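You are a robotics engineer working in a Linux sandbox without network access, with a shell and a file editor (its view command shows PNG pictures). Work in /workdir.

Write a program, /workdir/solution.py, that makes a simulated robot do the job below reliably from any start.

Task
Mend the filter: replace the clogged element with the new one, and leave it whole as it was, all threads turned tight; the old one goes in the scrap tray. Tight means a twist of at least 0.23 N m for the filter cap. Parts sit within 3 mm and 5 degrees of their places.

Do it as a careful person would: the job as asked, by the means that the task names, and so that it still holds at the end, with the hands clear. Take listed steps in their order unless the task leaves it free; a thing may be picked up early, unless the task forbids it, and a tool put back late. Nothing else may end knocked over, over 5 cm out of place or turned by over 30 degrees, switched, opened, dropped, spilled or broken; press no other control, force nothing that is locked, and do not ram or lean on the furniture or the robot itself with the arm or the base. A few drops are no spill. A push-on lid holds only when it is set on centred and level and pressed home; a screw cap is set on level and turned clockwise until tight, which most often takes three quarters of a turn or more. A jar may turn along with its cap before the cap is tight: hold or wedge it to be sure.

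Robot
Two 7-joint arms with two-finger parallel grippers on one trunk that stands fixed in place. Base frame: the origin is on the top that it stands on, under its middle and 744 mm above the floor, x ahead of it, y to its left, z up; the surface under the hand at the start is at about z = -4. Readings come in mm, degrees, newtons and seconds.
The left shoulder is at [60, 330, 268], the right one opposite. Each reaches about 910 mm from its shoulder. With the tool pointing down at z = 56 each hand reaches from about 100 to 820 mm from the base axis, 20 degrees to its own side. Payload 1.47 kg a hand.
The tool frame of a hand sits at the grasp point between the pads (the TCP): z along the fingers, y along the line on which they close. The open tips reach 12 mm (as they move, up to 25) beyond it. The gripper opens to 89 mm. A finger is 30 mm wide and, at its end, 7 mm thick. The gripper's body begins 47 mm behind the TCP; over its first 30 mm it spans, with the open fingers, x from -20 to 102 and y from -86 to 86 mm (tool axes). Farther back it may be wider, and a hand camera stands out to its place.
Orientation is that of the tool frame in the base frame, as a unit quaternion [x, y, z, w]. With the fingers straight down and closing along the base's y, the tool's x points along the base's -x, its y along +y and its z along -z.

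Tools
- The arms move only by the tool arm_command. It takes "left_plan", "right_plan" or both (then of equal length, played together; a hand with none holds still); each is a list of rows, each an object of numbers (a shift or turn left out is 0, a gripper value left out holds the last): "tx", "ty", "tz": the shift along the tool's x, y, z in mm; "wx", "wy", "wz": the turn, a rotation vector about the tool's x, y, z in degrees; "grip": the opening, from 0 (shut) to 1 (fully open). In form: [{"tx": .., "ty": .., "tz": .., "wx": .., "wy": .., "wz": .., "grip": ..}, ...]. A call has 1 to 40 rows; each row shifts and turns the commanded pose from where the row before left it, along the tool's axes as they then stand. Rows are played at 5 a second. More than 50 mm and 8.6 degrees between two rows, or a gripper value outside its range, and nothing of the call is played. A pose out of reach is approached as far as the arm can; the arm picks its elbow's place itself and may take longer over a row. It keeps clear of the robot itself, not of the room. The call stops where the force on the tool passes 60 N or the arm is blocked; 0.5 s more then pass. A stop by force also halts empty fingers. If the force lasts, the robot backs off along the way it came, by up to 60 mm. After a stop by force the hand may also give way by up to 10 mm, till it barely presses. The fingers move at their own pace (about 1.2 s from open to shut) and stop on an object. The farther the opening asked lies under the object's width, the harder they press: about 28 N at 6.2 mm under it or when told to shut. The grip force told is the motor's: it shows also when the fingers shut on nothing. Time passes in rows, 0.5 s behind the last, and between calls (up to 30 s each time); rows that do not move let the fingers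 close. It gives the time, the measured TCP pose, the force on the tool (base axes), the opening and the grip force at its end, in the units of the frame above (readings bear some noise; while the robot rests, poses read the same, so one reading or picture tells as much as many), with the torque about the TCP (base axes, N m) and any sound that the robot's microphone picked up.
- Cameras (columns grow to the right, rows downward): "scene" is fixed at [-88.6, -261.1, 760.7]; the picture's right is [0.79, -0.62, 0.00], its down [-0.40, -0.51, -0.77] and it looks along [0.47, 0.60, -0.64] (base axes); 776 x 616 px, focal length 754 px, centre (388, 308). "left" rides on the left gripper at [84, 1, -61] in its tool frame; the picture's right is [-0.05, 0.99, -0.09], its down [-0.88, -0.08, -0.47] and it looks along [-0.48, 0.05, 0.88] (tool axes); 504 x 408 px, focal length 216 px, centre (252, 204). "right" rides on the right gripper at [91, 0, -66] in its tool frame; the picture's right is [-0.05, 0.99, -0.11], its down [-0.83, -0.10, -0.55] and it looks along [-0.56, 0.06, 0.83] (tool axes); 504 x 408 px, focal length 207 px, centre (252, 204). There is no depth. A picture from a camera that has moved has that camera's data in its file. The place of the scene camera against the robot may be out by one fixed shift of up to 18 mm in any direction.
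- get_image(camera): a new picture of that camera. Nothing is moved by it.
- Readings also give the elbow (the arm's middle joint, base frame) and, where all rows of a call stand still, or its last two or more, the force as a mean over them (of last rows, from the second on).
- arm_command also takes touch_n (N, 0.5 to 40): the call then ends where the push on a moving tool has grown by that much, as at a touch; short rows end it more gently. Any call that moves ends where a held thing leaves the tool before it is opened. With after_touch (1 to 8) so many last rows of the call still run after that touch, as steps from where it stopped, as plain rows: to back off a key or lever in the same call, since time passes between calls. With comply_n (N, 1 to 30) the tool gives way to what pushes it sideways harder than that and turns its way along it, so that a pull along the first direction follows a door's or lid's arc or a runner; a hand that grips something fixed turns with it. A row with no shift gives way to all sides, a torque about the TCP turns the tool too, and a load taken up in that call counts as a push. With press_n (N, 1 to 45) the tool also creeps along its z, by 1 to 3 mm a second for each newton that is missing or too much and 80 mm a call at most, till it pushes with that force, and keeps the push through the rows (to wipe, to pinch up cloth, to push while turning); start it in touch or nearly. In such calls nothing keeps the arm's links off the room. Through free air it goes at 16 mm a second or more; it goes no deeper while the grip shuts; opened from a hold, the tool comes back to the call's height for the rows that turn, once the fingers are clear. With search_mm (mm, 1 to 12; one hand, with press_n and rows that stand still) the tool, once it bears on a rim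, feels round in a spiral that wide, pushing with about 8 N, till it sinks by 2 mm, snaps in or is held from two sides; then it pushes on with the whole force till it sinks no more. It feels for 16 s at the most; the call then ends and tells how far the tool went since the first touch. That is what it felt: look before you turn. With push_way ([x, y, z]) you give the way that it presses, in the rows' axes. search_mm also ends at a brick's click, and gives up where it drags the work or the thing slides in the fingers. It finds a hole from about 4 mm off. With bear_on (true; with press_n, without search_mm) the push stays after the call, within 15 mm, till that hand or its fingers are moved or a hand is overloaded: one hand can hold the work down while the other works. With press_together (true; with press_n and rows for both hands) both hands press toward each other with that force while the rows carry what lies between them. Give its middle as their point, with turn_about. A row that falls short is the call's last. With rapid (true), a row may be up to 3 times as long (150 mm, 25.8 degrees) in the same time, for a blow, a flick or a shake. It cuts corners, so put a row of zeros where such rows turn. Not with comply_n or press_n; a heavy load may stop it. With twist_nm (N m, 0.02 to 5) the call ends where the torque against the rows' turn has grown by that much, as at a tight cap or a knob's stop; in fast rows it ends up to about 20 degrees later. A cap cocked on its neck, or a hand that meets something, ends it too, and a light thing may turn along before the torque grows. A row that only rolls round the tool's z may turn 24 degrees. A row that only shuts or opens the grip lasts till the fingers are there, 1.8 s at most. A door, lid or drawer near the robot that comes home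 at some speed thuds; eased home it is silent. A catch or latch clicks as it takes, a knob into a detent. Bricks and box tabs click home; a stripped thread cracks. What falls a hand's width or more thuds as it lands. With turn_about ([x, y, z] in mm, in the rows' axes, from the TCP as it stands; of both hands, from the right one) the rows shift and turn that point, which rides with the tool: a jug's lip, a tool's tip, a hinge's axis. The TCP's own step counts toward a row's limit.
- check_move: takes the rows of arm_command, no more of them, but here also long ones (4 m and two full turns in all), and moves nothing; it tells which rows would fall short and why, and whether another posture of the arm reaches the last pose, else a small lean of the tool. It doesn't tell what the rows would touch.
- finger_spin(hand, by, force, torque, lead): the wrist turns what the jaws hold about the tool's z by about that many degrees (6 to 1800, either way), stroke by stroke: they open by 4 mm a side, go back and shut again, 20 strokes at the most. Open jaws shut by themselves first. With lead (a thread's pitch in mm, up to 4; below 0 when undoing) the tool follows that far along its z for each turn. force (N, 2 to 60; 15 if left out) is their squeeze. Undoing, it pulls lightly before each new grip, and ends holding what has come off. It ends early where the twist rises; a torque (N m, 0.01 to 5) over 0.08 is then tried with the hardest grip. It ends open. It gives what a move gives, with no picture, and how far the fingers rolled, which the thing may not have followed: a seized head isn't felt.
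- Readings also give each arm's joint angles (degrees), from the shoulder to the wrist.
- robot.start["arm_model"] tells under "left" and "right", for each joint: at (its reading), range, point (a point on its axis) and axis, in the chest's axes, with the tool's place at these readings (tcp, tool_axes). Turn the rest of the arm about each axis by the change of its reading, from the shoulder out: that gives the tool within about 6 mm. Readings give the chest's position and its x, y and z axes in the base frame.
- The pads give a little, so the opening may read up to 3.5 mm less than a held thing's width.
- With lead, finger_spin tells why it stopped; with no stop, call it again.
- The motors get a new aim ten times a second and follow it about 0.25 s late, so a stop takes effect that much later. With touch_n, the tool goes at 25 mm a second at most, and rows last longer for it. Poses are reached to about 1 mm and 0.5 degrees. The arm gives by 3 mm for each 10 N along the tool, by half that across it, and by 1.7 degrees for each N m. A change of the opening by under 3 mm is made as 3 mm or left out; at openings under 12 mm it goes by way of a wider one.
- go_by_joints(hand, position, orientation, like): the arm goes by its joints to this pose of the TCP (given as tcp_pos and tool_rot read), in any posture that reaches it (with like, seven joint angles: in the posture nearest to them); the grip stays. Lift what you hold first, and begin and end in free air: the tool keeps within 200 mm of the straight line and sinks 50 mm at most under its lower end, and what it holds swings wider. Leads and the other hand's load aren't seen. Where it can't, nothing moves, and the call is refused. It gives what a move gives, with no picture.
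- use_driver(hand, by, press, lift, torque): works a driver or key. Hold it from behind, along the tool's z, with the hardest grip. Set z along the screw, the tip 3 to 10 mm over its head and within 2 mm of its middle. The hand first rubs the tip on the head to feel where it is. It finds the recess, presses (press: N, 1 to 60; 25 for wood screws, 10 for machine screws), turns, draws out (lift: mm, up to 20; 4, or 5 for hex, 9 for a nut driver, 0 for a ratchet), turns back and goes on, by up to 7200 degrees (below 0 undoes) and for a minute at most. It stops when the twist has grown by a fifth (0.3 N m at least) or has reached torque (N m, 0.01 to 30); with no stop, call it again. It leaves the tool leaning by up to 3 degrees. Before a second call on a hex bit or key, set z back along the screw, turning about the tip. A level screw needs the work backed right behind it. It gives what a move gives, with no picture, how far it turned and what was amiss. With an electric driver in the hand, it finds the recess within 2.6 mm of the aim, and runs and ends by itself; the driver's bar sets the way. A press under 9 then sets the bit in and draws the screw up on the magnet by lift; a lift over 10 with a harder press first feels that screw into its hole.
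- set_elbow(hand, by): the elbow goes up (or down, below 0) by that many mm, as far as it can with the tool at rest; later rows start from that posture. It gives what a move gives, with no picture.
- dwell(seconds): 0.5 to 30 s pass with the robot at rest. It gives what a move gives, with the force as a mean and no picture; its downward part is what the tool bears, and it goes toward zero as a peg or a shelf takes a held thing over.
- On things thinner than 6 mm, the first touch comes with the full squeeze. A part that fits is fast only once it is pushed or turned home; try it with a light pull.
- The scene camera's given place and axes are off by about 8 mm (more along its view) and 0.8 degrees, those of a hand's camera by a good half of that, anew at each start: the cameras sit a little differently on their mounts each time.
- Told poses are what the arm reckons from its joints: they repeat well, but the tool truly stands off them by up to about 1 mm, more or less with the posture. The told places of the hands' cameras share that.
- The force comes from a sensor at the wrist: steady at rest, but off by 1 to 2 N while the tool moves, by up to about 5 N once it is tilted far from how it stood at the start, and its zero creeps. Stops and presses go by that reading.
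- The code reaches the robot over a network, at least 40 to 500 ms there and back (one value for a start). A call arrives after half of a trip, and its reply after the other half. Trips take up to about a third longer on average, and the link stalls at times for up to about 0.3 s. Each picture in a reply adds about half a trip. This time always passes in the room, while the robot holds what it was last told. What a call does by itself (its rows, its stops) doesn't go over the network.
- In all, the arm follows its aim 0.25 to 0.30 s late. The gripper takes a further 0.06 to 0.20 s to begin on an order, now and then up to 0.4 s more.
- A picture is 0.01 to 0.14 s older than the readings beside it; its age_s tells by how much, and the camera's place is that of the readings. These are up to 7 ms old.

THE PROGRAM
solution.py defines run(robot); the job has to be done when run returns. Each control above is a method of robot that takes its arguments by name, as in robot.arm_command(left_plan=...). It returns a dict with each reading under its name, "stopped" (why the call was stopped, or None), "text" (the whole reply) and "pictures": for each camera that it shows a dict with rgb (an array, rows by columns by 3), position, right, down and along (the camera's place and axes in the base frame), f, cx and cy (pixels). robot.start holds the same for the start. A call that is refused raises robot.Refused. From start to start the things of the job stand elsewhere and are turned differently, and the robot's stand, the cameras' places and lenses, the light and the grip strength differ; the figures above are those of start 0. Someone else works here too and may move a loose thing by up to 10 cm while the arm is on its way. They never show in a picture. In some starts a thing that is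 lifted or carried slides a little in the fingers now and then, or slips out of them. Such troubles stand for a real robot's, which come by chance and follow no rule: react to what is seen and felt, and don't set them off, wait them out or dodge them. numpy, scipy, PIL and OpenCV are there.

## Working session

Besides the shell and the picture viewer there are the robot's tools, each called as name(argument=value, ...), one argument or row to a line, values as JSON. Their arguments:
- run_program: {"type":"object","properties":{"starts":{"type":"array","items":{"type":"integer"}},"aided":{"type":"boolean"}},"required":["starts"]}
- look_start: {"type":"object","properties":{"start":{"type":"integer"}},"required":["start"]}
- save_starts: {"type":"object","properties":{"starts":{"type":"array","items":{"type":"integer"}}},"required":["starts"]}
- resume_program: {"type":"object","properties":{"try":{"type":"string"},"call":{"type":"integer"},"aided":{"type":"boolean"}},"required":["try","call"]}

Start 0 reads:
t: 0.0
left_tcp_pos: [435.4, 478.9, 406.9]
left_tool_rot: [0.0, 1.0, 0.0, 0.0]
left_force: [0.0, 0.0, 0.0]
left_wrist_torque: [0.0, 0.0, 0.0]
left_gripper_width: 88.8
left_gripper_force: 0.0
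left_joint angles: [-54.7, -14.4, 27.4, 100.5, 6.6, 92.3, 152.3]
left_elbow: [64.2, 294.0, 563.2]
right_tcp_pos: [384.8, 73.3, 373.8]
right_tool_rot: [0.0, 1.0, 0.0, 0.0]
right_force: [0.0, 0.0, 0.0]
right_wrist_torque: [0.0, 0.0, 0.0]
right_gripper_width: 88.8
right_gripper_force: 0.0
right_joint angles: [48.0, 9.1, 3.6, 81.9, -0.6, 89.0, -128.4]
right_elbow: [123.1, -254.9, 549.1]
chest position: [-0.1, 0.0, 268.1]
chest axes: [[1.0, 0.0, 0.0], [0.0, 1.0, 0.0], [0.0, 0.0, 1.0]]
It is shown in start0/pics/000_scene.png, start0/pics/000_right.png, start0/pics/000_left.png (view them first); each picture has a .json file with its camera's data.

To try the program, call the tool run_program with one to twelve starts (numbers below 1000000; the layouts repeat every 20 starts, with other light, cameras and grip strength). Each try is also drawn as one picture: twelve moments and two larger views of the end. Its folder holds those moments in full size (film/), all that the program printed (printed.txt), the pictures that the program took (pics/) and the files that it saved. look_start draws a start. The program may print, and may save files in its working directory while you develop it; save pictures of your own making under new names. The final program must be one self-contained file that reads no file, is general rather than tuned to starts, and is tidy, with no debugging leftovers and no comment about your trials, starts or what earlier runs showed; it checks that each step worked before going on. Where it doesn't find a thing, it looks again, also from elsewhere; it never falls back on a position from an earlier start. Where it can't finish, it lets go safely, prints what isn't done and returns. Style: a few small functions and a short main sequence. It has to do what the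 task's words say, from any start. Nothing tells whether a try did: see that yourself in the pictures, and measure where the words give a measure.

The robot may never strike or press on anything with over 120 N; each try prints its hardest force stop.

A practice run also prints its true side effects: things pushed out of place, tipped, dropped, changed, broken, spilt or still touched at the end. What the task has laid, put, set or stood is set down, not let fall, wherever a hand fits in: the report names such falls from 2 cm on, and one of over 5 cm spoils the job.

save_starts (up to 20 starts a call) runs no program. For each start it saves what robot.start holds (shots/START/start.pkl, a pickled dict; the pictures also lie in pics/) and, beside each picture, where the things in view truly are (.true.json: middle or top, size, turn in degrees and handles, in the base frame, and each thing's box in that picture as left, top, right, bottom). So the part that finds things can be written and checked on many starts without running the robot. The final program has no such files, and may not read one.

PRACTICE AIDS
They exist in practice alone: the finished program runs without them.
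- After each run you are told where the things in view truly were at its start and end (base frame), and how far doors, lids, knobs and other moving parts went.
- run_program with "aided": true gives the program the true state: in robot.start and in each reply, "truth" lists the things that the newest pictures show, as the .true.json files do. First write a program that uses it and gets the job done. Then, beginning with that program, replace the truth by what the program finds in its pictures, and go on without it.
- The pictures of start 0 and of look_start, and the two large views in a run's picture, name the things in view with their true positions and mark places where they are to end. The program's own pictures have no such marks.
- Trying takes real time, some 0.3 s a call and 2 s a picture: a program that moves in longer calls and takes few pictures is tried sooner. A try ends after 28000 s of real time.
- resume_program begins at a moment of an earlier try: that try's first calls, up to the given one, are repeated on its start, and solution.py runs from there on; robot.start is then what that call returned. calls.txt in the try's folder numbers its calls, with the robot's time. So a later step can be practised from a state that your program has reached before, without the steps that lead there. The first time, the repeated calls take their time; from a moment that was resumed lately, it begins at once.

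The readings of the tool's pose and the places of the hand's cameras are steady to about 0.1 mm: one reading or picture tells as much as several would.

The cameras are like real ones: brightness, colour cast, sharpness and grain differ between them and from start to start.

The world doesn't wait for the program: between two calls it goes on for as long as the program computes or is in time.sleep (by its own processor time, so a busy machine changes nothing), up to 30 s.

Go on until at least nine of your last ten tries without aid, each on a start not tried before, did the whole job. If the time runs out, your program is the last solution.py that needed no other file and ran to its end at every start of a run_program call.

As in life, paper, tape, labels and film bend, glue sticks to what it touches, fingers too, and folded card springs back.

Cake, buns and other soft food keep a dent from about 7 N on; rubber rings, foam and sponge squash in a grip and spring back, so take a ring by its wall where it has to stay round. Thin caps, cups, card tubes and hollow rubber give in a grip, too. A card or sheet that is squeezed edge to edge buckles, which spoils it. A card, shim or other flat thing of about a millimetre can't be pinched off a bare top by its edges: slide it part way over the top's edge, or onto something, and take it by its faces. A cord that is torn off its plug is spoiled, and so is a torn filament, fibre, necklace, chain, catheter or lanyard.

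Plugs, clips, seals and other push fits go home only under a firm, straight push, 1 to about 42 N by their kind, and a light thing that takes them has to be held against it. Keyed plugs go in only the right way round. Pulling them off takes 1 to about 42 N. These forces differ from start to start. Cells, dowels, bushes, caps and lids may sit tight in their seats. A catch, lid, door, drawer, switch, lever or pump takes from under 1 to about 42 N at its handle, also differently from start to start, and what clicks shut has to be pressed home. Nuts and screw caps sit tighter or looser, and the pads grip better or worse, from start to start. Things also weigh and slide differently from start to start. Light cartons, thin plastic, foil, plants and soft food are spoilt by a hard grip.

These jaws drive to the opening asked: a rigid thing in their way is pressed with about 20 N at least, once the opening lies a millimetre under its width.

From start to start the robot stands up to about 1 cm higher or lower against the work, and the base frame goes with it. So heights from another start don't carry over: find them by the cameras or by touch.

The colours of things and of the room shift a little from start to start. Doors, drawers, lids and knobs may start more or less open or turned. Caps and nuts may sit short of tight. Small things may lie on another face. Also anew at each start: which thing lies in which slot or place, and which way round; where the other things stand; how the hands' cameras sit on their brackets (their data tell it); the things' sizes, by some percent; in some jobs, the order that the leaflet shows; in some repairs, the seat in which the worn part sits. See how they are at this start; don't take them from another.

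```bash
cd /workdir && ls -laR . | head -50 && cat start0/pics/*.json; nproc; free -g
```

```text
.:
total 16
drwxr-xr-x  4 agent agent 4096 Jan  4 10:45 .
drwxr-xr-x 22 root  root  4096 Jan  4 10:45 ..
drwxr-xr-x  2 agent agent 4096 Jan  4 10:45 pics
drwxr-xr-x  3 agent agent 4096 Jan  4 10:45 start0

./pics:
total 8
drwxr-xr-x 2 agent agent 4096 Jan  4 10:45 .
drwxr-xr-x 4 agent agent 4096 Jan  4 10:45 ..

./start0:
total 12
drwxr-xr-x 3 agent agent 4096 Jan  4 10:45 .
drwxr-xr-x 4 agent agent 4096 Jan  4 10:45 ..
drwxr-xr-x 2 agent agent 4096 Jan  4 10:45 pics

./start0/pics:
total 1228
drwxr-xr-x 2 agent agent   4096 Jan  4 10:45 .
drwxr-xr-x 3 agent agent   4096 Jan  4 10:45 ..
-rw-r--r-- 1 agent agent    193 Jan  1  1970 000_left.json
-rw-r--r-- 1 agent agent 294525 Jan  1  1970 000_left.png
-rw-r--r-- 1 agent agent    194 Jan  1  1970 000_right.json
-rw-r--r-- 1 agent agent 292878 Jan  1  1970 000_right.png
-rw-r--r-- 1 agent agent    195 Jan  1  1970 000_scene.json
-rw-r--r-- 1 agent agent 645192 Jan  1  1970 000_scene.png
{"position": [350.1, 480.7, 468.6], "right": [0.0494, 0.995, 0.0878], "down": [0.878, -0.0851, 0.4712], "along": [0.4762, 0.0537, -0.8777], "f": 215.6, "cx": 252.0, "cy": 204.0, "age_s": 0.016}{"position": [294.0, 73.0, 439.8], "right": [0.0529, 0.9926, 0.1094], "down": [0.8284, -0.1048, 0.5502], "along": [0.5576, 0.0615, -0.8279], "f": 207.3, "cx": 252.0, "cy": 204.0, "age_s": 0.017}{"position": [-88.6, -261.1, 760.7], "right": [0.7877, -0.6161, 0.0], "down": [-0.3955, -0.5056, -0.7667], "along": [0.4724, 0.6039, -0.642], "f": 753.6, "cx": 388.0, "cy": 308.0, "age_s": 0.105}2
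               total        used        free      shared  buff/cache   available
Mem:               3           0           3           0           0           3
Swap:              0           0           0
```

View /workdir/start0/pics/000_scene.png

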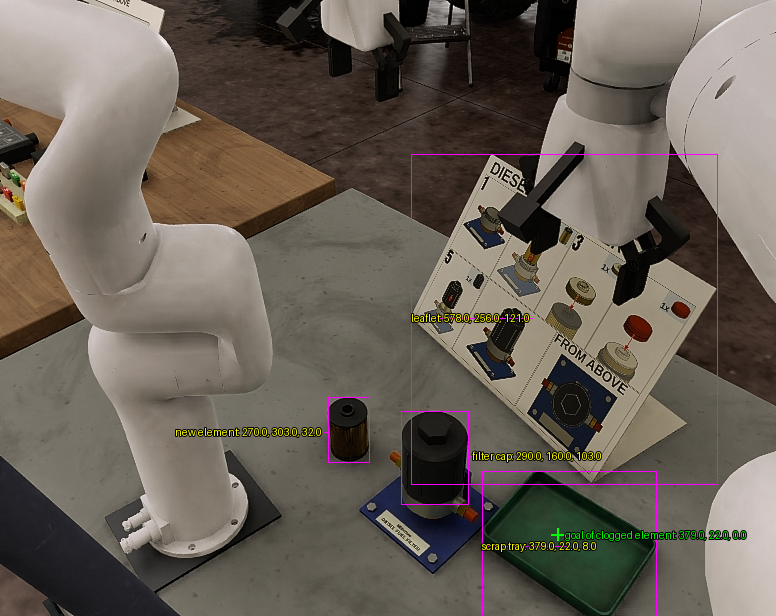

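View /workdir/start0/pics/000_right.png

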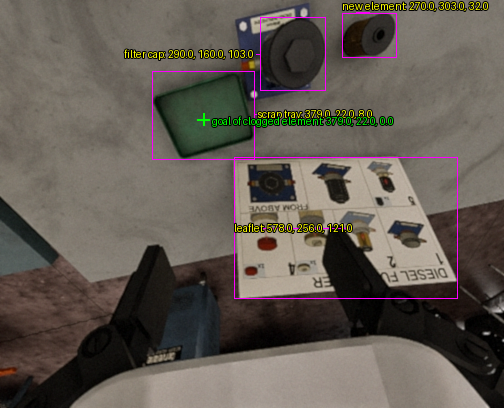

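View /workdir/start0/pics/000_left.png

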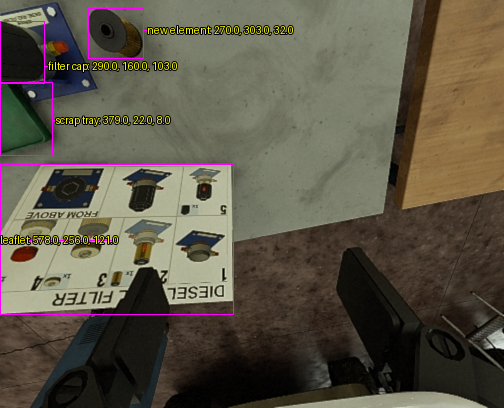

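save_starts(
  starts=[0,1,2,3,4,5,6,7,8,9,10,11,12,13,14,15,16,17,18,19],
)

```text
shots/0: start.pkl, pics/000_scene.true.json, pics/000_right.true.json, pics/000_left.true.json
shots/1: start.pkl, pics/000_scene.true.json, pics/000_right.true.json, pics/000_left.true.json
shots/2: start.pkl, pics/000_scene.true.json, pics/000_right.true.json, pics/000_left.true.json
shots/3: start.pkl, pics/000_scene.true.json, pics/000_right.true.json, pics/000_left.true.json
shots/4: start.pkl, pics/000_scene.true.json, pics/000_right.true.json, pics/000_left.true.json
shots/5: start.pkl, pics/000_scene.true.json, pics/000_right.true.json, pics/000_left.true.json
shots/6: start.pkl, pics/000_scene.true.json, pics/000_right.true.json, pics/000_left.true.json
shots/7: start.pkl, pics/000_scene.true.json, pics/000_right.true.json, pics/000_left.true.json
shots/8: start.pkl, pics/000_scene.true.json, pics/000_right.true.json, pics/000_left.true.json
shots/9: start.pkl, pics/000_scene.true.json, pics/000_right.true.json, pics/000_left.true.json
shots/10: start.pkl, pics/000_scene.true.json, pics/000_right.true.json, pics/000_left.true.json
shots/11: start.pkl, pics/000_scene.true.json, pics/000_right.true.json, pics/000_left.true.json
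shots/12: start.pkl, pics/000_scene.true.json, pics/000_right.true.json, pics/000_left.true.json
shots/13: start.pkl, pics/000_scene.true.json, pics/000_right.true.json, pics/000_left.true.json
shots/14: start.pkl, pics/000_scene.true.json, pics/000_right.true.json, pics/000_left.true.json
shots/15: start.pkl, pics/000_scene.true.json, pics/000_right.true.json, pics/000_left.true.json
shots/16: start.pkl, pics/000_scene.true.json, pics/000_right.true.json, pics/000_left.true.json
shots/17: start.pkl, pics/000_scene.true.json, pics/000_right.true.json, pics/000_left.true.json
shots/18: start.pkl, pics/000_scene.true.json, pics/000_right.true.json, pics/000_left.true.json
shots/19: start.pkl, pics/000_scene.true.json, pics/000_right.true.json, pics/000_left.true.json
```

```bash
cd /workdir && ls shots/0 shots/0/pics; cat shots/0/pics/000_scene.true.json; echo; python3 -c "
import pickle
d=pickle.load(open('shots/0/start.pkl','rb'))
for k,v in d.items():
    if k!='pictures': print(k,v)
print({k:(v if k!='rgb' else v.shape) for k,v in d['pictures']['scene'].items()})
"; python3 -c "import cv2,scipy,numpy,sys;print(cv2.__version__,scipy.__version__,numpy.__version__,sys.version)"; pip list 2>/dev/null
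```

```text
shots/0:
pics
start.pkl

shots/0/pics:
000_left.json
000_left.png
000_left.true.json
000_right.json
000_right.png
000_right.true.json
000_scene.json
000_scene.png
000_scene.true.json
{"time_s": 0.0, "things": [{"name": "new element", "centre": [270.0, 303.0, 32.0], "size": [51.0, 51.0, 73.0], "yaw": -62.0, "tilt": 0, "foot_top_z": [-4.0, 68.0], "box": [328, 397, 369, 462]}, {"name": "filter cap", "centre": [290.0, 160.0, 103.0], "size": [74.0, 74.0, 93.0], "yaw": 177.0, "tilt": 0, "foot_top_z": [57.0, 149.0], "box": [401, 411, 468, 504]}, {"name": "diesel scrap", "top": [379.0, 22.0, 0.0], "size": [158.0, 118.0], "yaw": -79.0}, {"name": "scrap tray", "centre": [379.0, 22.0, 8.0], "size": [164.0, 124.0, 24.0], "yaw": -79.0, "tilt": 0, "foot_top_z": [-4.0, 20.0], "box": [482, 471, 656, 616]}, {"name": "leaflet", "centre": [578.0, 256.0, 121.0], "size": [397.0, 182.0, 251.0], "yaw": -94.0, "tilt": 0, "foot_top_z": [-4.0, 246.0], "box": [411, 154, 717, 484]}]}
stopped None
text t: 0.0
left_tcp_pos: [435.4, 478.9, 406.9]
left_tool_rot: [0.0, 1.0, 0.0, 0.0]
left_force: [0.0, 0.0, 0.0]
left_wrist_torque: [0.0, 0.0, 0.0]
left_gripper_width: 88.8
left_gripper_force: 0.0
left_joint angles: [-54.7, -14.4, 27.4, 100.5, 6.6, 92.3, 152.3]
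left_elbow: [64.2, 294.0, 563.2]
right_tcp_pos: [384.8, 73.3, 373.8]
right_tool_rot: [0.0, 1.0, 0.0, 0.0]
right_force: [0.0, 0.0, 0.0]
right_wrist_torque: [0.0, 0.0, 0.0]
right_gripper_width: 88.8
right_gripper_force: 0.0
right_joint angles: [48.0, 9.1, 3.6, 81.9, -0.6, 89.0, -128.4]
right_elbow: [123.1, -254.9, 549.1]
chest position: [-0.1, 0.0, 268.1]
chest axes: [[1.0, 0.0, 0.0], [0.0, 1.0, 0.0], [0.0, 0.0, 1.0]]
t 0.0
left_tcp_pos [435.4, 478.9, 406.9]
left_tool_rot [0.0, 1.0, 0.0, 0.0]
left_force [0.0, 0.0, 0.0]
left_wrist_torque [0.0, 0.0, 0.0]
left_gripper_width 88.8
left_gripper_force 0.0
left_joint angles [-54.7, -14.4, 27.4, 100.5, 6.6, 92.3, 152.3]
left_elbow [64.2, 294.0, 563.2]
right_tcp_pos [384.8, 73.3, 373.8]
right_tool_rot [0.0, 1.0, 0.0, 0.0]
right_force [0.0, 0.0, 0.0]
right_wrist_torque [0.0, 0.0, 0.0]
right_gripper_width 88.8
right_gripper_force 0.0
right_joint angles [48.0, 9.1, 3.6, 81.9, -0.6, 89.0, -128.4]
right_elbow [123.1, -254.9, 549.1]
chest position [-0.1, 0.0, 268.1]
chest axes [[1.0, 0.0, 0.0], [0.0, 1.0, 0.0], [0.0, 0.0, 1.0]]
arm_model {'left': {'at': [-54.67, -14.35, 27.39, 100.54, 6.57, 92.29, 152.27], 'range': [[-175.0, 175.0], [-116.0, 118.0], [-175.0, 175.0], [-3.0, 181.0], [-175.0, 175.0], [-95.0, 178.0], [-175.0, 175.0]], 'point': [[60.0, 330.0, 0.0], [60.0, 330.0, 0.0], [18.0, 270.7, 283.9], [63.8, 293.6, 295.4], [368.1, 443.7, 385.8], [368.1, 443.7, 385.8], [435.3, 479.1, 288.8]], 'axis': [[0.0, 0.0, -1.0], [-0.8158, 0.5783, 0.0], [0.1434, 0.2023, -0.9688], [-0.4666, 0.8771, 0.1141], [-0.8843, -0.4653, -0.0393], [-0.4656, 0.885, -0.0003], [0.0005, 0.0006, 1.0]], 'slides': [False, False, False, False, False, False, False], 'tcp': [435.3, 479.0, 139.0], 'tool_axes': [[-1.0, -0.0004, 0.0005], [-0.0004, 1.0, -0.0006], [-0.0005, -0.0006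, -1.0]]}, 'right': {'at': [48.03, 9.09, 3.57, 81.9, -0.59, 89.04, -128.45], 'range': [[-175.0, 175.0], [-116.0, 118.0], [-175.0, 175.0], [-3.0, 181.0], [-175.0, 175.0], [-95.0, 178.0], [-175.0, 175.0]], 'point': [[60.0, -330.0, 0.0], [60.0, -330.0, 0.0], [91.0, -295.6, 289.4], [123.1, -254.9, 281.1], [337.4, 13.9, 352.8], [337.4, 13.9, 352.8], [384.7, 73.4, 255.7]], 'axis': [[0.0, 0.0, 1.0], [-0.7435, 0.6687, 0.0], [0.1057, 0.1175, 0.9874], [-0.7832, 0.6217, 0.0098], [0.6215, 0.7832, -0.0169], [-0.7833, 0.6216, -0.0004], [0.0003, -0.0004, -1.0]], 'slides': [False, False, False, False, False, False, False], 'tcp': [384.7, 73.3, 105.9], 'tool_axes': [[-1.0, -0.0003, -0.0003], [-0.0003, 1.0, -0.0004], [0.0003, -0.0004, -1.0]]}}
{'position': array([ -88.6, -261.1,  760.7]), 'right': array([ 0.7877, -0.6161,  0.    ]), 'down': array([-0.3955, -0.5056, -0.7667]), 'along': array([ 0.4724,  0.6039, -0.642 ]), 'f': 753.6, 'cx': 388.0, 'cy': 308.0, 'age_s': 0.105, 'rgb': (616, 776, 3)}
4.12.0 1.16.1 2.3.5 3.13.15 (main, Aug  5 2026, 12:25:43) [GCC 15.3.0]
```

```bash
cd /workdir && python3 -c "
import json,pickle
for s in range(20):
    seen={}
    for c in ['scene','right','left']:
        t=json.load(open(f'shots/{s}/pics/000_{c}.true.json'))
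        for o in (t if isinstance(t,list) else t.get('things',t)):
            seen[o['name']]=o
    d=pickle.load(open(f'shots/{s}/start.pkl','rb'))
    print(s,d['left_tcp_pos'],d['right_tcp_pos'],d['pictures']['scene']['position'])
    for n,o in seen.items(): print('   ',{k:v for k,v in o.items() if k!='box'})
"
python3 -c "
from PIL import Image
for k in range(0,20,6):
    W=Image.new('RGB',(776*3,616*2))
    for i in range(6):
        if k+i<20: W.paste(Image.open(f'/workdir/shots/{k+i}/pics/000_scene.png'),(776*(i%3),616*(i//3)))
    W.save(f'/workdir/pics/m{k}.png')
"
```

```text
0 [435.4, 478.9, 406.9] [384.8, 73.3, 373.8] [ -88.6 -261.1  760.7]
    {'name': 'new element', 'centre': [270.0, 303.0, 32.0], 'size': [51.0, 51.0, 73.0], 'yaw': -62.0, 'tilt': 0, 'foot_top_z': [-4.0, 68.0]}
    {'name': 'filter cap', 'centre': [290.0, 160.0, 103.0], 'size': [74.0, 74.0, 93.0], 'yaw': 177.0, 'tilt': 0, 'foot_top_z': [57.0, 149.0]}
    {'name': 'diesel scrap', 'top': [379.0, 22.0, 0.0], 'size': [158.0, 118.0], 'yaw': -79.0}
    {'name': 'scrap tray', 'centre': [379.0, 22.0, 8.0], 'size': [164.0, 124.0, 24.0], 'yaw': -79.0, 'tilt': 0, 'foot_top_z': [-4.0, 20.0]}
    {'name': 'leaflet', 'centre': [578.0, 256.0, 121.0], 'size': [397.0, 182.0, 251.0], 'yaw': -94.0, 'tilt': 0, 'foot_top_z': [-4.0, 246.0]}
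1 [322.2, 223.4, 424.5] [378.4, -99.1, 419.0] [-1065.1 -1059.8  1387.1]
    {'name': 'new element', 'centre': [220.0, 249.0, 37.0], 'size': [53.0, 53.0, 75.0], 'yaw': -85.0, 'tilt': 0, 'foot_top_z': [-1.0, 75.0]}
    {'name': 'filter cap', 'centre': [245.0, 57.0, 109.0], 'size': [76.0, 76.0, 97.0], 'yaw': -93.0, 'tilt': 0, 'foot_top_z': [60.0, 157.0]}
    {'name': 'diesel scrap', 'top': [258.0, -142.0, 3.0], 'size': [165.0, 123.0], 'yaw': -64.0}
    {'name': 'leaflet', 'centre': [534.0, -79.0, 135.0], 'size': [430.0, 197.0, 271.0], 'yaw': -99.0, 'tilt': 0, 'foot_top_z': [-1.0, 271.0]}
    {'name': 'scrap tray', 'centre': [258.0, -142.0, 11.0], 'size': [172.0, 129.0, 24.0], 'yaw': -64.0, 'tilt': 0, 'foot_top_z': [-1.0, 23.0]}
2 [322.5, 220.9, 448.2] [318.6, -32.0, 409.7] [-171.2  410.4  808.7]
    {'name': 'new element', 'centre': [248.0, 217.0, 35.0], 'size': [57.0, 57.0, 81.0], 'yaw': -62.0, 'tilt': 0, 'foot_top_z': [-6.0, 75.0]}
    {'name': 'filter cap', 'centre': [240.0, 88.0, 114.0], 'size': [82.0, 82.0, 104.0], 'yaw': 160.0, 'tilt': 0, 'foot_top_z': [62.0, 166.0]}
    {'name': 'diesel scrap', 'top': [170.0, -172.0, -2.0], 'size': [150.0, 119.0], 'yaw': -129.0}
    {'name': 'leaflet', 'centre': [549.0, -45.0, 122.0], 'size': [404.0, 185.0, 255.0], 'yaw': -79.0, 'tilt': 0, 'foot_top_z': [-6.0, 250.0]}
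3 [391.7, 7.3, 439.4] [405.9, -304.0, 376.3] [-171.1 -484.8  801.8]
    {'name': 'new element', 'centre': [204.0, 47.0, 33.0], 'size': [58.0, 58.0, 82.0], 'yaw': 153.0, 'tilt': 0, 'foot_top_z': [-8.0, 74.0]}
    {'name': 'filter cap', 'centre': [318.0, -91.0, 113.0], 'size': [83.0, 83.0, 105.0], 'yaw': -129.0, 'tilt': 0, 'foot_top_z': [61.0, 166.0]}
    {'name': 'diesel scrap', 'top': [164.0, -174.0, -5.0], 'size': [142.0, 126.0], 'yaw': -53.0}
    {'name': 'leaflet', 'centre': [545.0, -92.0, 120.0], 'size': [406.0, 186.0, 256.0], 'yaw': -107.0, 'tilt': 0, 'foot_top_z': [-8.0, 248.0]}
4 [409.5, 514.2, 386.9] [318.3, 35.4, 420.2] [-118.5 -303.5  854.1]
    {'name': 'new element', 'centre': [117.0, 116.0, 28.0], 'size': [50.0, 50.0, 71.0], 'yaw': 55.0, 'tilt': 0, 'foot_top_z': [-7.0, 64.0]}
    {'name': 'filter cap', 'centre': [274.0, 120.0, 96.0], 'size': [72.0, 72.0, 91.0], 'yaw': -86.0, 'tilt': 0, 'foot_top_z': [50.0, 142.0]}
    {'name': 'diesel scrap', 'top': [135.0, -2.0, -3.0], 'size': [145.0, 117.0], 'yaw': -95.0}
    {'name': 'leaflet', 'centre': [491.0, 187.0, 130.0], 'size': [433.0, 199.0, 273.0], 'yaw': -90.0, 'tilt': 0, 'foot_top_z': [-7.0, 266.0]}
5 [343.3, 188.2, 432.8] [362.3, -149.6, 371.7] [-138.2  153.8  847.6]
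    {'name': 'new element', 'centre': [352.0, 145.0, 32.0], 'size': [52.0, 52.0, 74.0], 'yaw': -95.0, 'tilt': 0, 'foot_top_z': [-5.0, 69.0]}
    {'name': 'filter cap', 'centre': [311.0, 35.0, 102.0], 'size': [75.0, 75.0, 95.0], 'yaw': -81.0, 'tilt': 0, 'foot_top_z': [55.0, 150.0]}
    {'name': 'diesel scrap', 'top': [257.0, -143.0, -1.0], 'size': [161.0, 126.0], 'yaw': -96.0}
    {'name': 'scrap tray', 'centre': [257.0, -143.0, 8.0], 'size': [168.0, 132.0, 26.0], 'yaw': -96.0, 'tilt': 0, 'foot_top_z': [-5.0, 21.0]}
    {'name': 'leaflet', 'centre': [612.0, 63.0, 119.0], 'size': [394.0, 181.0, 249.0], 'yaw': -68.0, 'tilt': 0, 'foot_top_z': [-5.0, 244.0]}
6 [349.3, 303.5, 367.0] [460.8, -41.2, 354.9] [-354.8  386.5  716.8]
    {'name': 'new element', 'centre': [233.0, 207.0, 38.0], 'size': [55.0, 55.0, 79.0], 'yaw': 95.0, 'tilt': 0, 'foot_top_z': [-2.0, 77.0]}
    {'name': 'filter cap', 'centre': [178.0, 78.0, 112.0], 'size': [80.0, 80.0, 101.0], 'yaw': -75.0, 'tilt': 0, 'foot_top_z': [62.0, 162.0]}
    {'name': 'diesel scrap', 'top': [151.0, -142.0, 2.0], 'size': [157.0, 123.0], 'yaw': -101.0}
    {'name': 'leaflet', 'centre': [439.0, 210.0, 134.0], 'size': [428.0, 196.0, 270.0], 'yaw': -76.0, 'tilt': 0, 'foot_top_z': [-2.0, 269.0]}
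7 [327.6, 215.4, 381.8] [380.7, -92.0, 357.6] [ -29.9 -646.1  633.3]
    {'name': 'new element', 'centre': [291.0, 237.0, 36.0], 'size': [57.0, 57.0, 81.0], 'yaw': -55.0, 'tilt': 0, 'foot_top_z': [-4.0, 77.0]}
    {'name': 'filter cap', 'centre': [293.0, 33.0, 113.0], 'size': [82.0, 82.0, 104.0], 'yaw': -93.0, 'tilt': 0, 'foot_top_z': [61.0, 165.0]}
    {'name': 'diesel scrap', 'top': [175.0, -171.0, 0.0], 'size': [157.0, 118.0], 'yaw': -69.0}
    {'name': 'leaflet', 'centre': [506.0, 109.0, 132.0], 'size': [433.0, 199.0, 274.0], 'yaw': -91.0, 'tilt': 0, 'foot_top_z': [-4.0, 269.0]}
    {'name': 'scrap tray', 'centre': [175.0, -171.0, 8.0], 'size': [164.0, 124.0, 25.0], 'yaw': -69.0, 'tilt': 0, 'foot_top_z': [-4.0, 21.0]}
8 [351.0, 173.3, 409.9] [362.3, -149.4, 408.5] [-207.6 -360.4  786.9]
    {'name': 'new element', 'centre': [348.0, 191.0, 38.0], 'size': [55.0, 55.0, 78.0], 'yaw': 57.0, 'tilt': 0, 'foot_top_z': [-1.0, 77.0]}
    {'name': 'filter cap', 'centre': [297.0, 18.0, 114.0], 'size': [79.0, 79.0, 100.0], 'yaw': 95.0, 'tilt': 0, 'foot_top_z': [64.0, 164.0]}
    {'name': 'diesel scrap', 'top': [239.0, -214.0, 4.0], 'size': [158.0, 126.0], 'yaw': -145.0}
    {'name': 'scrap tray', 'centre': [239.0, -214.0, 13.0], 'size': [164.0, 132.0, 27.0], 'yaw': -145.0, 'tilt': 0, 'foot_top_z': [-1.0, 26.0]}
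    {'name': 'leaflet', 'centre': [633.0, -14.0, 139.0], 'size': [442.0, 202.0, 279.0], 'yaw': -104.0, 'tilt': 0, 'foot_top_z': [-1.0, 278.0]}
9 [357.5, 484.2, 410.8] [315.8, 53.2, 403.1] [-124.3 -331.   796. ]
    {'name': 'new element', 'centre': [291.0, 277.0, 32.0], 'size': [55.0, 55.0, 78.0], 'yaw': -120.0, 'tilt': 0, 'foot_top_z': [-7.0, 71.0]}
    {'name': 'filter cap', 'centre': [258.0, 139.0, 106.0], 'size': [79.0, 79.0, 99.0], 'yaw': -88.0, 'tilt': 0, 'foot_top_z': [56.0, 156.0]}
    {'name': 'diesel scrap', 'top': [160.0, -12.0, -2.0], 'size': [152.0, 118.0], 'yaw': -104.0}
    {'name': 'leaflet', 'centre': [500.0, 159.0, 133.0], 'size': [443.0, 203.0, 280.0], 'yaw': -92.0, 'tilt': 0, 'foot_top_z': [-7.0, 273.0]}
    {'name': 'scrap tray', 'centre': [160.0, -12.0, 6.0], 'size': [157.0, 123.0, 26.0], 'yaw': -104.0, 'tilt': 0, 'foot_top_z': [-7.0, 19.0]}
10 [361.8, 152.6, 335.8] [346.2, -183.2, 427.7] [-125.3  350.1  736.8]
    {'name': 'new element', 'centre': [348.0, 116.0, 33.0], 'size': [55.0, 55.0, 79.0], 'yaw': 95.0, 'tilt': 0, 'foot_top_z': [-6.0, 72.0]}
    {'name': 'filter cap', 'centre': [274.0, 22.0, 108.0], 'size': [80.0, 80.0, 101.0], 'yaw': -88.0, 'tilt': 0, 'foot_top_z': [57.0, 158.0]}
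    {'name': 'diesel scrap', 'top': [255.0, -221.0, -2.0], 'size': [145.0, 129.0], 'yaw': -71.0}
    {'name': 'leaflet', 'centre': [582.0, -54.0, 137.0], 'size': [453.0, 208.0, 286.0], 'yaw': -93.0, 'tilt': 0, 'foot_top_z': [-6.0, 279.0]}
    {'name': 'scrap tray', 'centre': [255.0, -221.0, 7.0], 'size': [151.0, 136.0, 27.0], 'yaw': -71.0, 'tilt': 0, 'foot_top_z': [-6.0, 20.0]}
11 [352.6, 171.9, 426.7] [363.4, -146.5, 372.5] [1222.4 -287.8  747.9]
    {'name': 'new element', 'centre': [418.0, -11.0, 33.0], 'size': [54.0, 54.0, 77.0], 'yaw': 7.0, 'tilt': 0, 'foot_top_z': [-5.0, 72.0]}
    {'name': 'filter cap', 'centre': [535.0, 25.0, 107.0], 'size': [78.0, 78.0, 98.0], 'yaw': 111.0, 'tilt': 0, 'foot_top_z': [58.0, 156.0]}
    {'name': 'diesel scrap', 'top': [798.0, -21.0, -1.0], 'size': [167.0, 124.0], 'yaw': -35.0}
12 [322.2, 420.9, 410.5] [392.0, 10.1, 419.1] [ 14.5 -85.1 976.9]
    {'name': 'new element', 'centre': [237.0, 343.0, 30.0], 'size': [51.0, 51.0, 73.0], 'yaw': 118.0, 'tilt': 0, 'foot_top_z': [-7.0, 66.0]}
    {'name': 'filter cap', 'centre': [250.0, 160.0, 99.0], 'size': [74.0, 74.0, 93.0], 'yaw': -79.0, 'tilt': 0, 'foot_top_z': [52.0, 145.0]}
    {'name': 'diesel scrap', 'top': [140.0, 42.0, -3.0], 'size': [162.0, 116.0], 'yaw': -77.0}
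    {'name': 'leaflet', 'centre': [526.0, 207.0, 133.0], 'size': [441.0, 202.0, 279.0], 'yaw': -64.0, 'tilt': 0, 'foot_top_z': [-7.0, 272.0]}
13 [354.7, 165.8, 382.7] [353.9, -169.9, 406.6] [-244.6 -331.5  864.2]
    {'name': 'new element', 'centre': [178.0, 124.0, 38.0], 'size': [55.0, 55.0, 78.0], 'yaw': 15.0, 'tilt': 0, 'foot_top_z': [-1.0, 77.0]}
    {'name': 'filter cap', 'centre': [243.0, 20.0, 113.0], 'size': [79.0, 79.0, 100.0], 'yaw': 31.0, 'tilt': 0, 'foot_top_z': [63.0, 163.0]}
    {'name': 'diesel scrap', 'top': [118.0, -168.0, 3.0], 'size': [158.0, 131.0], 'yaw': -94.0}
    {'name': 'leaflet', 'centre': [523.0, 116.0, 130.0], 'size': [414.0, 190.0, 262.0], 'yaw': -107.0, 'tilt': 0, 'foot_top_z': [-1.0, 261.0]}
14 [347.6, 436.0, 364.3] [318.8, 29.9, 395.8] [-113.6 -289.7  792.8]
    {'name': 'new element', 'centre': [318.0, 288.0, 40.0], 'size': [57.0, 57.0, 81.0], 'yaw': -122.0, 'tilt': 0, 'foot_top_z': [-1.0, 80.0]}
    {'name': 'filter cap', 'centre': [277.0, 172.0, 117.0], 'size': [82.0, 82.0, 104.0], 'yaw': -85.0, 'tilt': 0, 'foot_top_z': [65.0, 169.0]}
    {'name': 'diesel scrap', 'top': [145.0, -18.0, 3.0], 'size': [150.0, 128.0], 'yaw': -85.0}
    {'name': 'leaflet', 'centre': [577.0, 207.0, 140.0], 'size': [447.0, 205.0, 283.0], 'yaw': -80.0, 'tilt': 0, 'foot_top_z': [-1.0, 282.0]}
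    {'name': 'scrap tray', 'centre': [145.0, -18.0, 11.0], 'size': [156.0, 134.0, 24.0], 'yaw': -85.0, 'tilt': 0, 'foot_top_z': [-1.0, 24.0]}
15 [390.0, 499.0, 396.8] [317.7, 39.0, 377.2] [-195.5 -242.6  744.1]
    {'name': 'new element', 'centre': [256.0, 356.0, 28.0], 'size': [51.0, 51.0, 72.0], 'yaw': -51.0, 'tilt': 0, 'foot_top_z': [-8.0, 64.0]}
    {'name': 'filter cap', 'centre': [278.0, 147.0, 98.0], 'size': [73.0, 73.0, 92.0], 'yaw': 122.0, 'tilt': 0, 'foot_top_z': [52.0, 144.0]}
    {'name': 'diesel scrap', 'top': [375.0, -18.0, -4.0], 'size': [162.0, 117.0], 'yaw': -80.0}
    {'name': 'scrap tray', 'centre': [375.0, -18.0, 4.0], 'size': [168.0, 122.0, 24.0], 'yaw': -80.0, 'tilt': 0, 'foot_top_z': [-8.0, 16.0]}
    {'name': 'leaflet', 'centre': [580.0, 102.0, 116.0], 'size': [391.0, 179.0, 247.0], 'yaw': -92.0, 'tilt': 0, 'foot_top_z': [-8.0, 239.0]}
16 [306.9, 243.2, 426.5] [391.1, -26.7, 408.7] [-297.4  303.3  743.7]
    {'name': 'new element', 'centre': [215.0, 207.0, 30.0], 'size': [50.0, 50.0, 72.0], 'yaw': 122.0, 'tilt': 0, 'foot_top_z': [-6.0, 66.0]}
    {'name': 'filter cap', 'centre': [286.0, 90.0, 101.0], 'size': [73.0, 73.0, 92.0], 'yaw': -99.0, 'tilt': 0, 'foot_top_z': [55.0, 147.0]}
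    {'name': 'diesel scrap', 'top': [247.0, -99.0, -2.0], 'size': [152.0, 119.0], 'yaw': -34.0}
    {'name': 'leaflet', 'centre': [517.0, 30.0, 123.0], 'size': [406.0, 186.0, 257.0], 'yaw': -71.0, 'tilt': 0, 'foot_top_z': [-6.0, 251.0]}
    {'name': 'scrap tray', 'centre': [247.0, -99.0, 6.0], 'size': [158.0, 125.0, 24.0], 'yaw': -34.0, 'tilt': 0, 'foot_top_z': [-6.0, 18.0]}
17 [292.7, 260.3, 430.5] [381.6, -89.5, 370.0] [ 156.3 -641.3  700.7]
    {'name': 'new element', 'centre': [163.0, 180.0, 31.0], 'size': [55.0, 55.0, 79.0], 'yaw': -108.0, 'tilt': 0, 'foot_top_z': [-8.0, 70.0]}
    {'name': 'filter cap', 'centre': [314.0, 94.0, 105.0], 'size': [80.0, 80.0, 101.0], 'yaw': -93.0, 'tilt': 0, 'foot_top_z': [55.0, 156.0]}
    {'name': 'diesel scrap', 'top': [287.0, -111.0, -4.0], 'size': [164.0, 134.0], 'yaw': -119.0}
    {'name': 'leaflet', 'centre': [565.0, -48.0, 119.0], 'size': [402.0, 184.0, 254.0], 'yaw': -82.0, 'tilt': 0, 'foot_top_z': [-8.0, 246.0]}
    {'name': 'scrap tray', 'centre': [287.0, -111.0, 4.0], 'size': [170.0, 140.0, 24.0], 'yaw': -119.0, 'tilt': 0, 'foot_top_z': [-8.0, 15.0]}
18 [355.6, 164.1, 390.6] [369.3, -127.3, 345.3] [-350.9 -350.3 1092.1]
    {'name': 'new element', 'centre': [326.0, 181.0, 31.0], 'size': [50.0, 50.0, 71.0], 'yaw': 92.0, 'tilt': 0, 'foot_top_z': [-4.0, 67.0]}
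    {'name': 'filter cap', 'centre': [305.0, 7.0, 100.0], 'size': [72.0, 72.0, 91.0], 'yaw': 86.0, 'tilt': 0, 'foot_top_z': [54.0, 145.0]}
    {'name': 'diesel scrap', 'top': [164.0, -145.0, 0.0], 'size': [144.0, 134.0], 'yaw': -96.0}
    {'name': 'leaflet', 'centre': [536.0, -101.0, 131.0], 'size': [427.0, 196.0, 270.0], 'yaw': -105.0, 'tilt': 0, 'foot_top_z': [-4.0, 266.0]}
    {'name': 'scrap tray', 'centre': [164.0, -145.0, 8.0], 'size': [149.0, 140.0, 25.0], 'yaw': -96.0, 'tilt': 0, 'foot_top_z': [-4.0, 21.0]}
19 [327.2, 216.1, 402.4] [372.5, -120.5, 410.7] [248.2 689.5 668.7]
    {'name': 'new element', 'centre': [326.0, 162.0, 36.0], 'size': [55.0, 55.0, 78.0], 'yaw': -47.0, 'tilt': 0, 'foot_top_z': [-3.0, 76.0]}
    {'name': 'filter cap', 'centre': [320.0, 36.0, 111.0], 'size': [80.0, 80.0, 100.0], 'yaw': -105.0, 'tilt': 0, 'foot_top_z': [61.0, 161.0]}
    {'name': 'diesel scrap', 'top': [226.0, -161.0, 1.0], 'size': [162.0, 125.0], 'yaw': -81.0}
    {'name': 'scrap tray', 'centre': [226.0, -161.0, 10.0], 'size': [168.0, 131.0, 25.0], 'yaw': -81.0, 'tilt': 0, 'foot_top_z': [-3.0, 22.0]}
```

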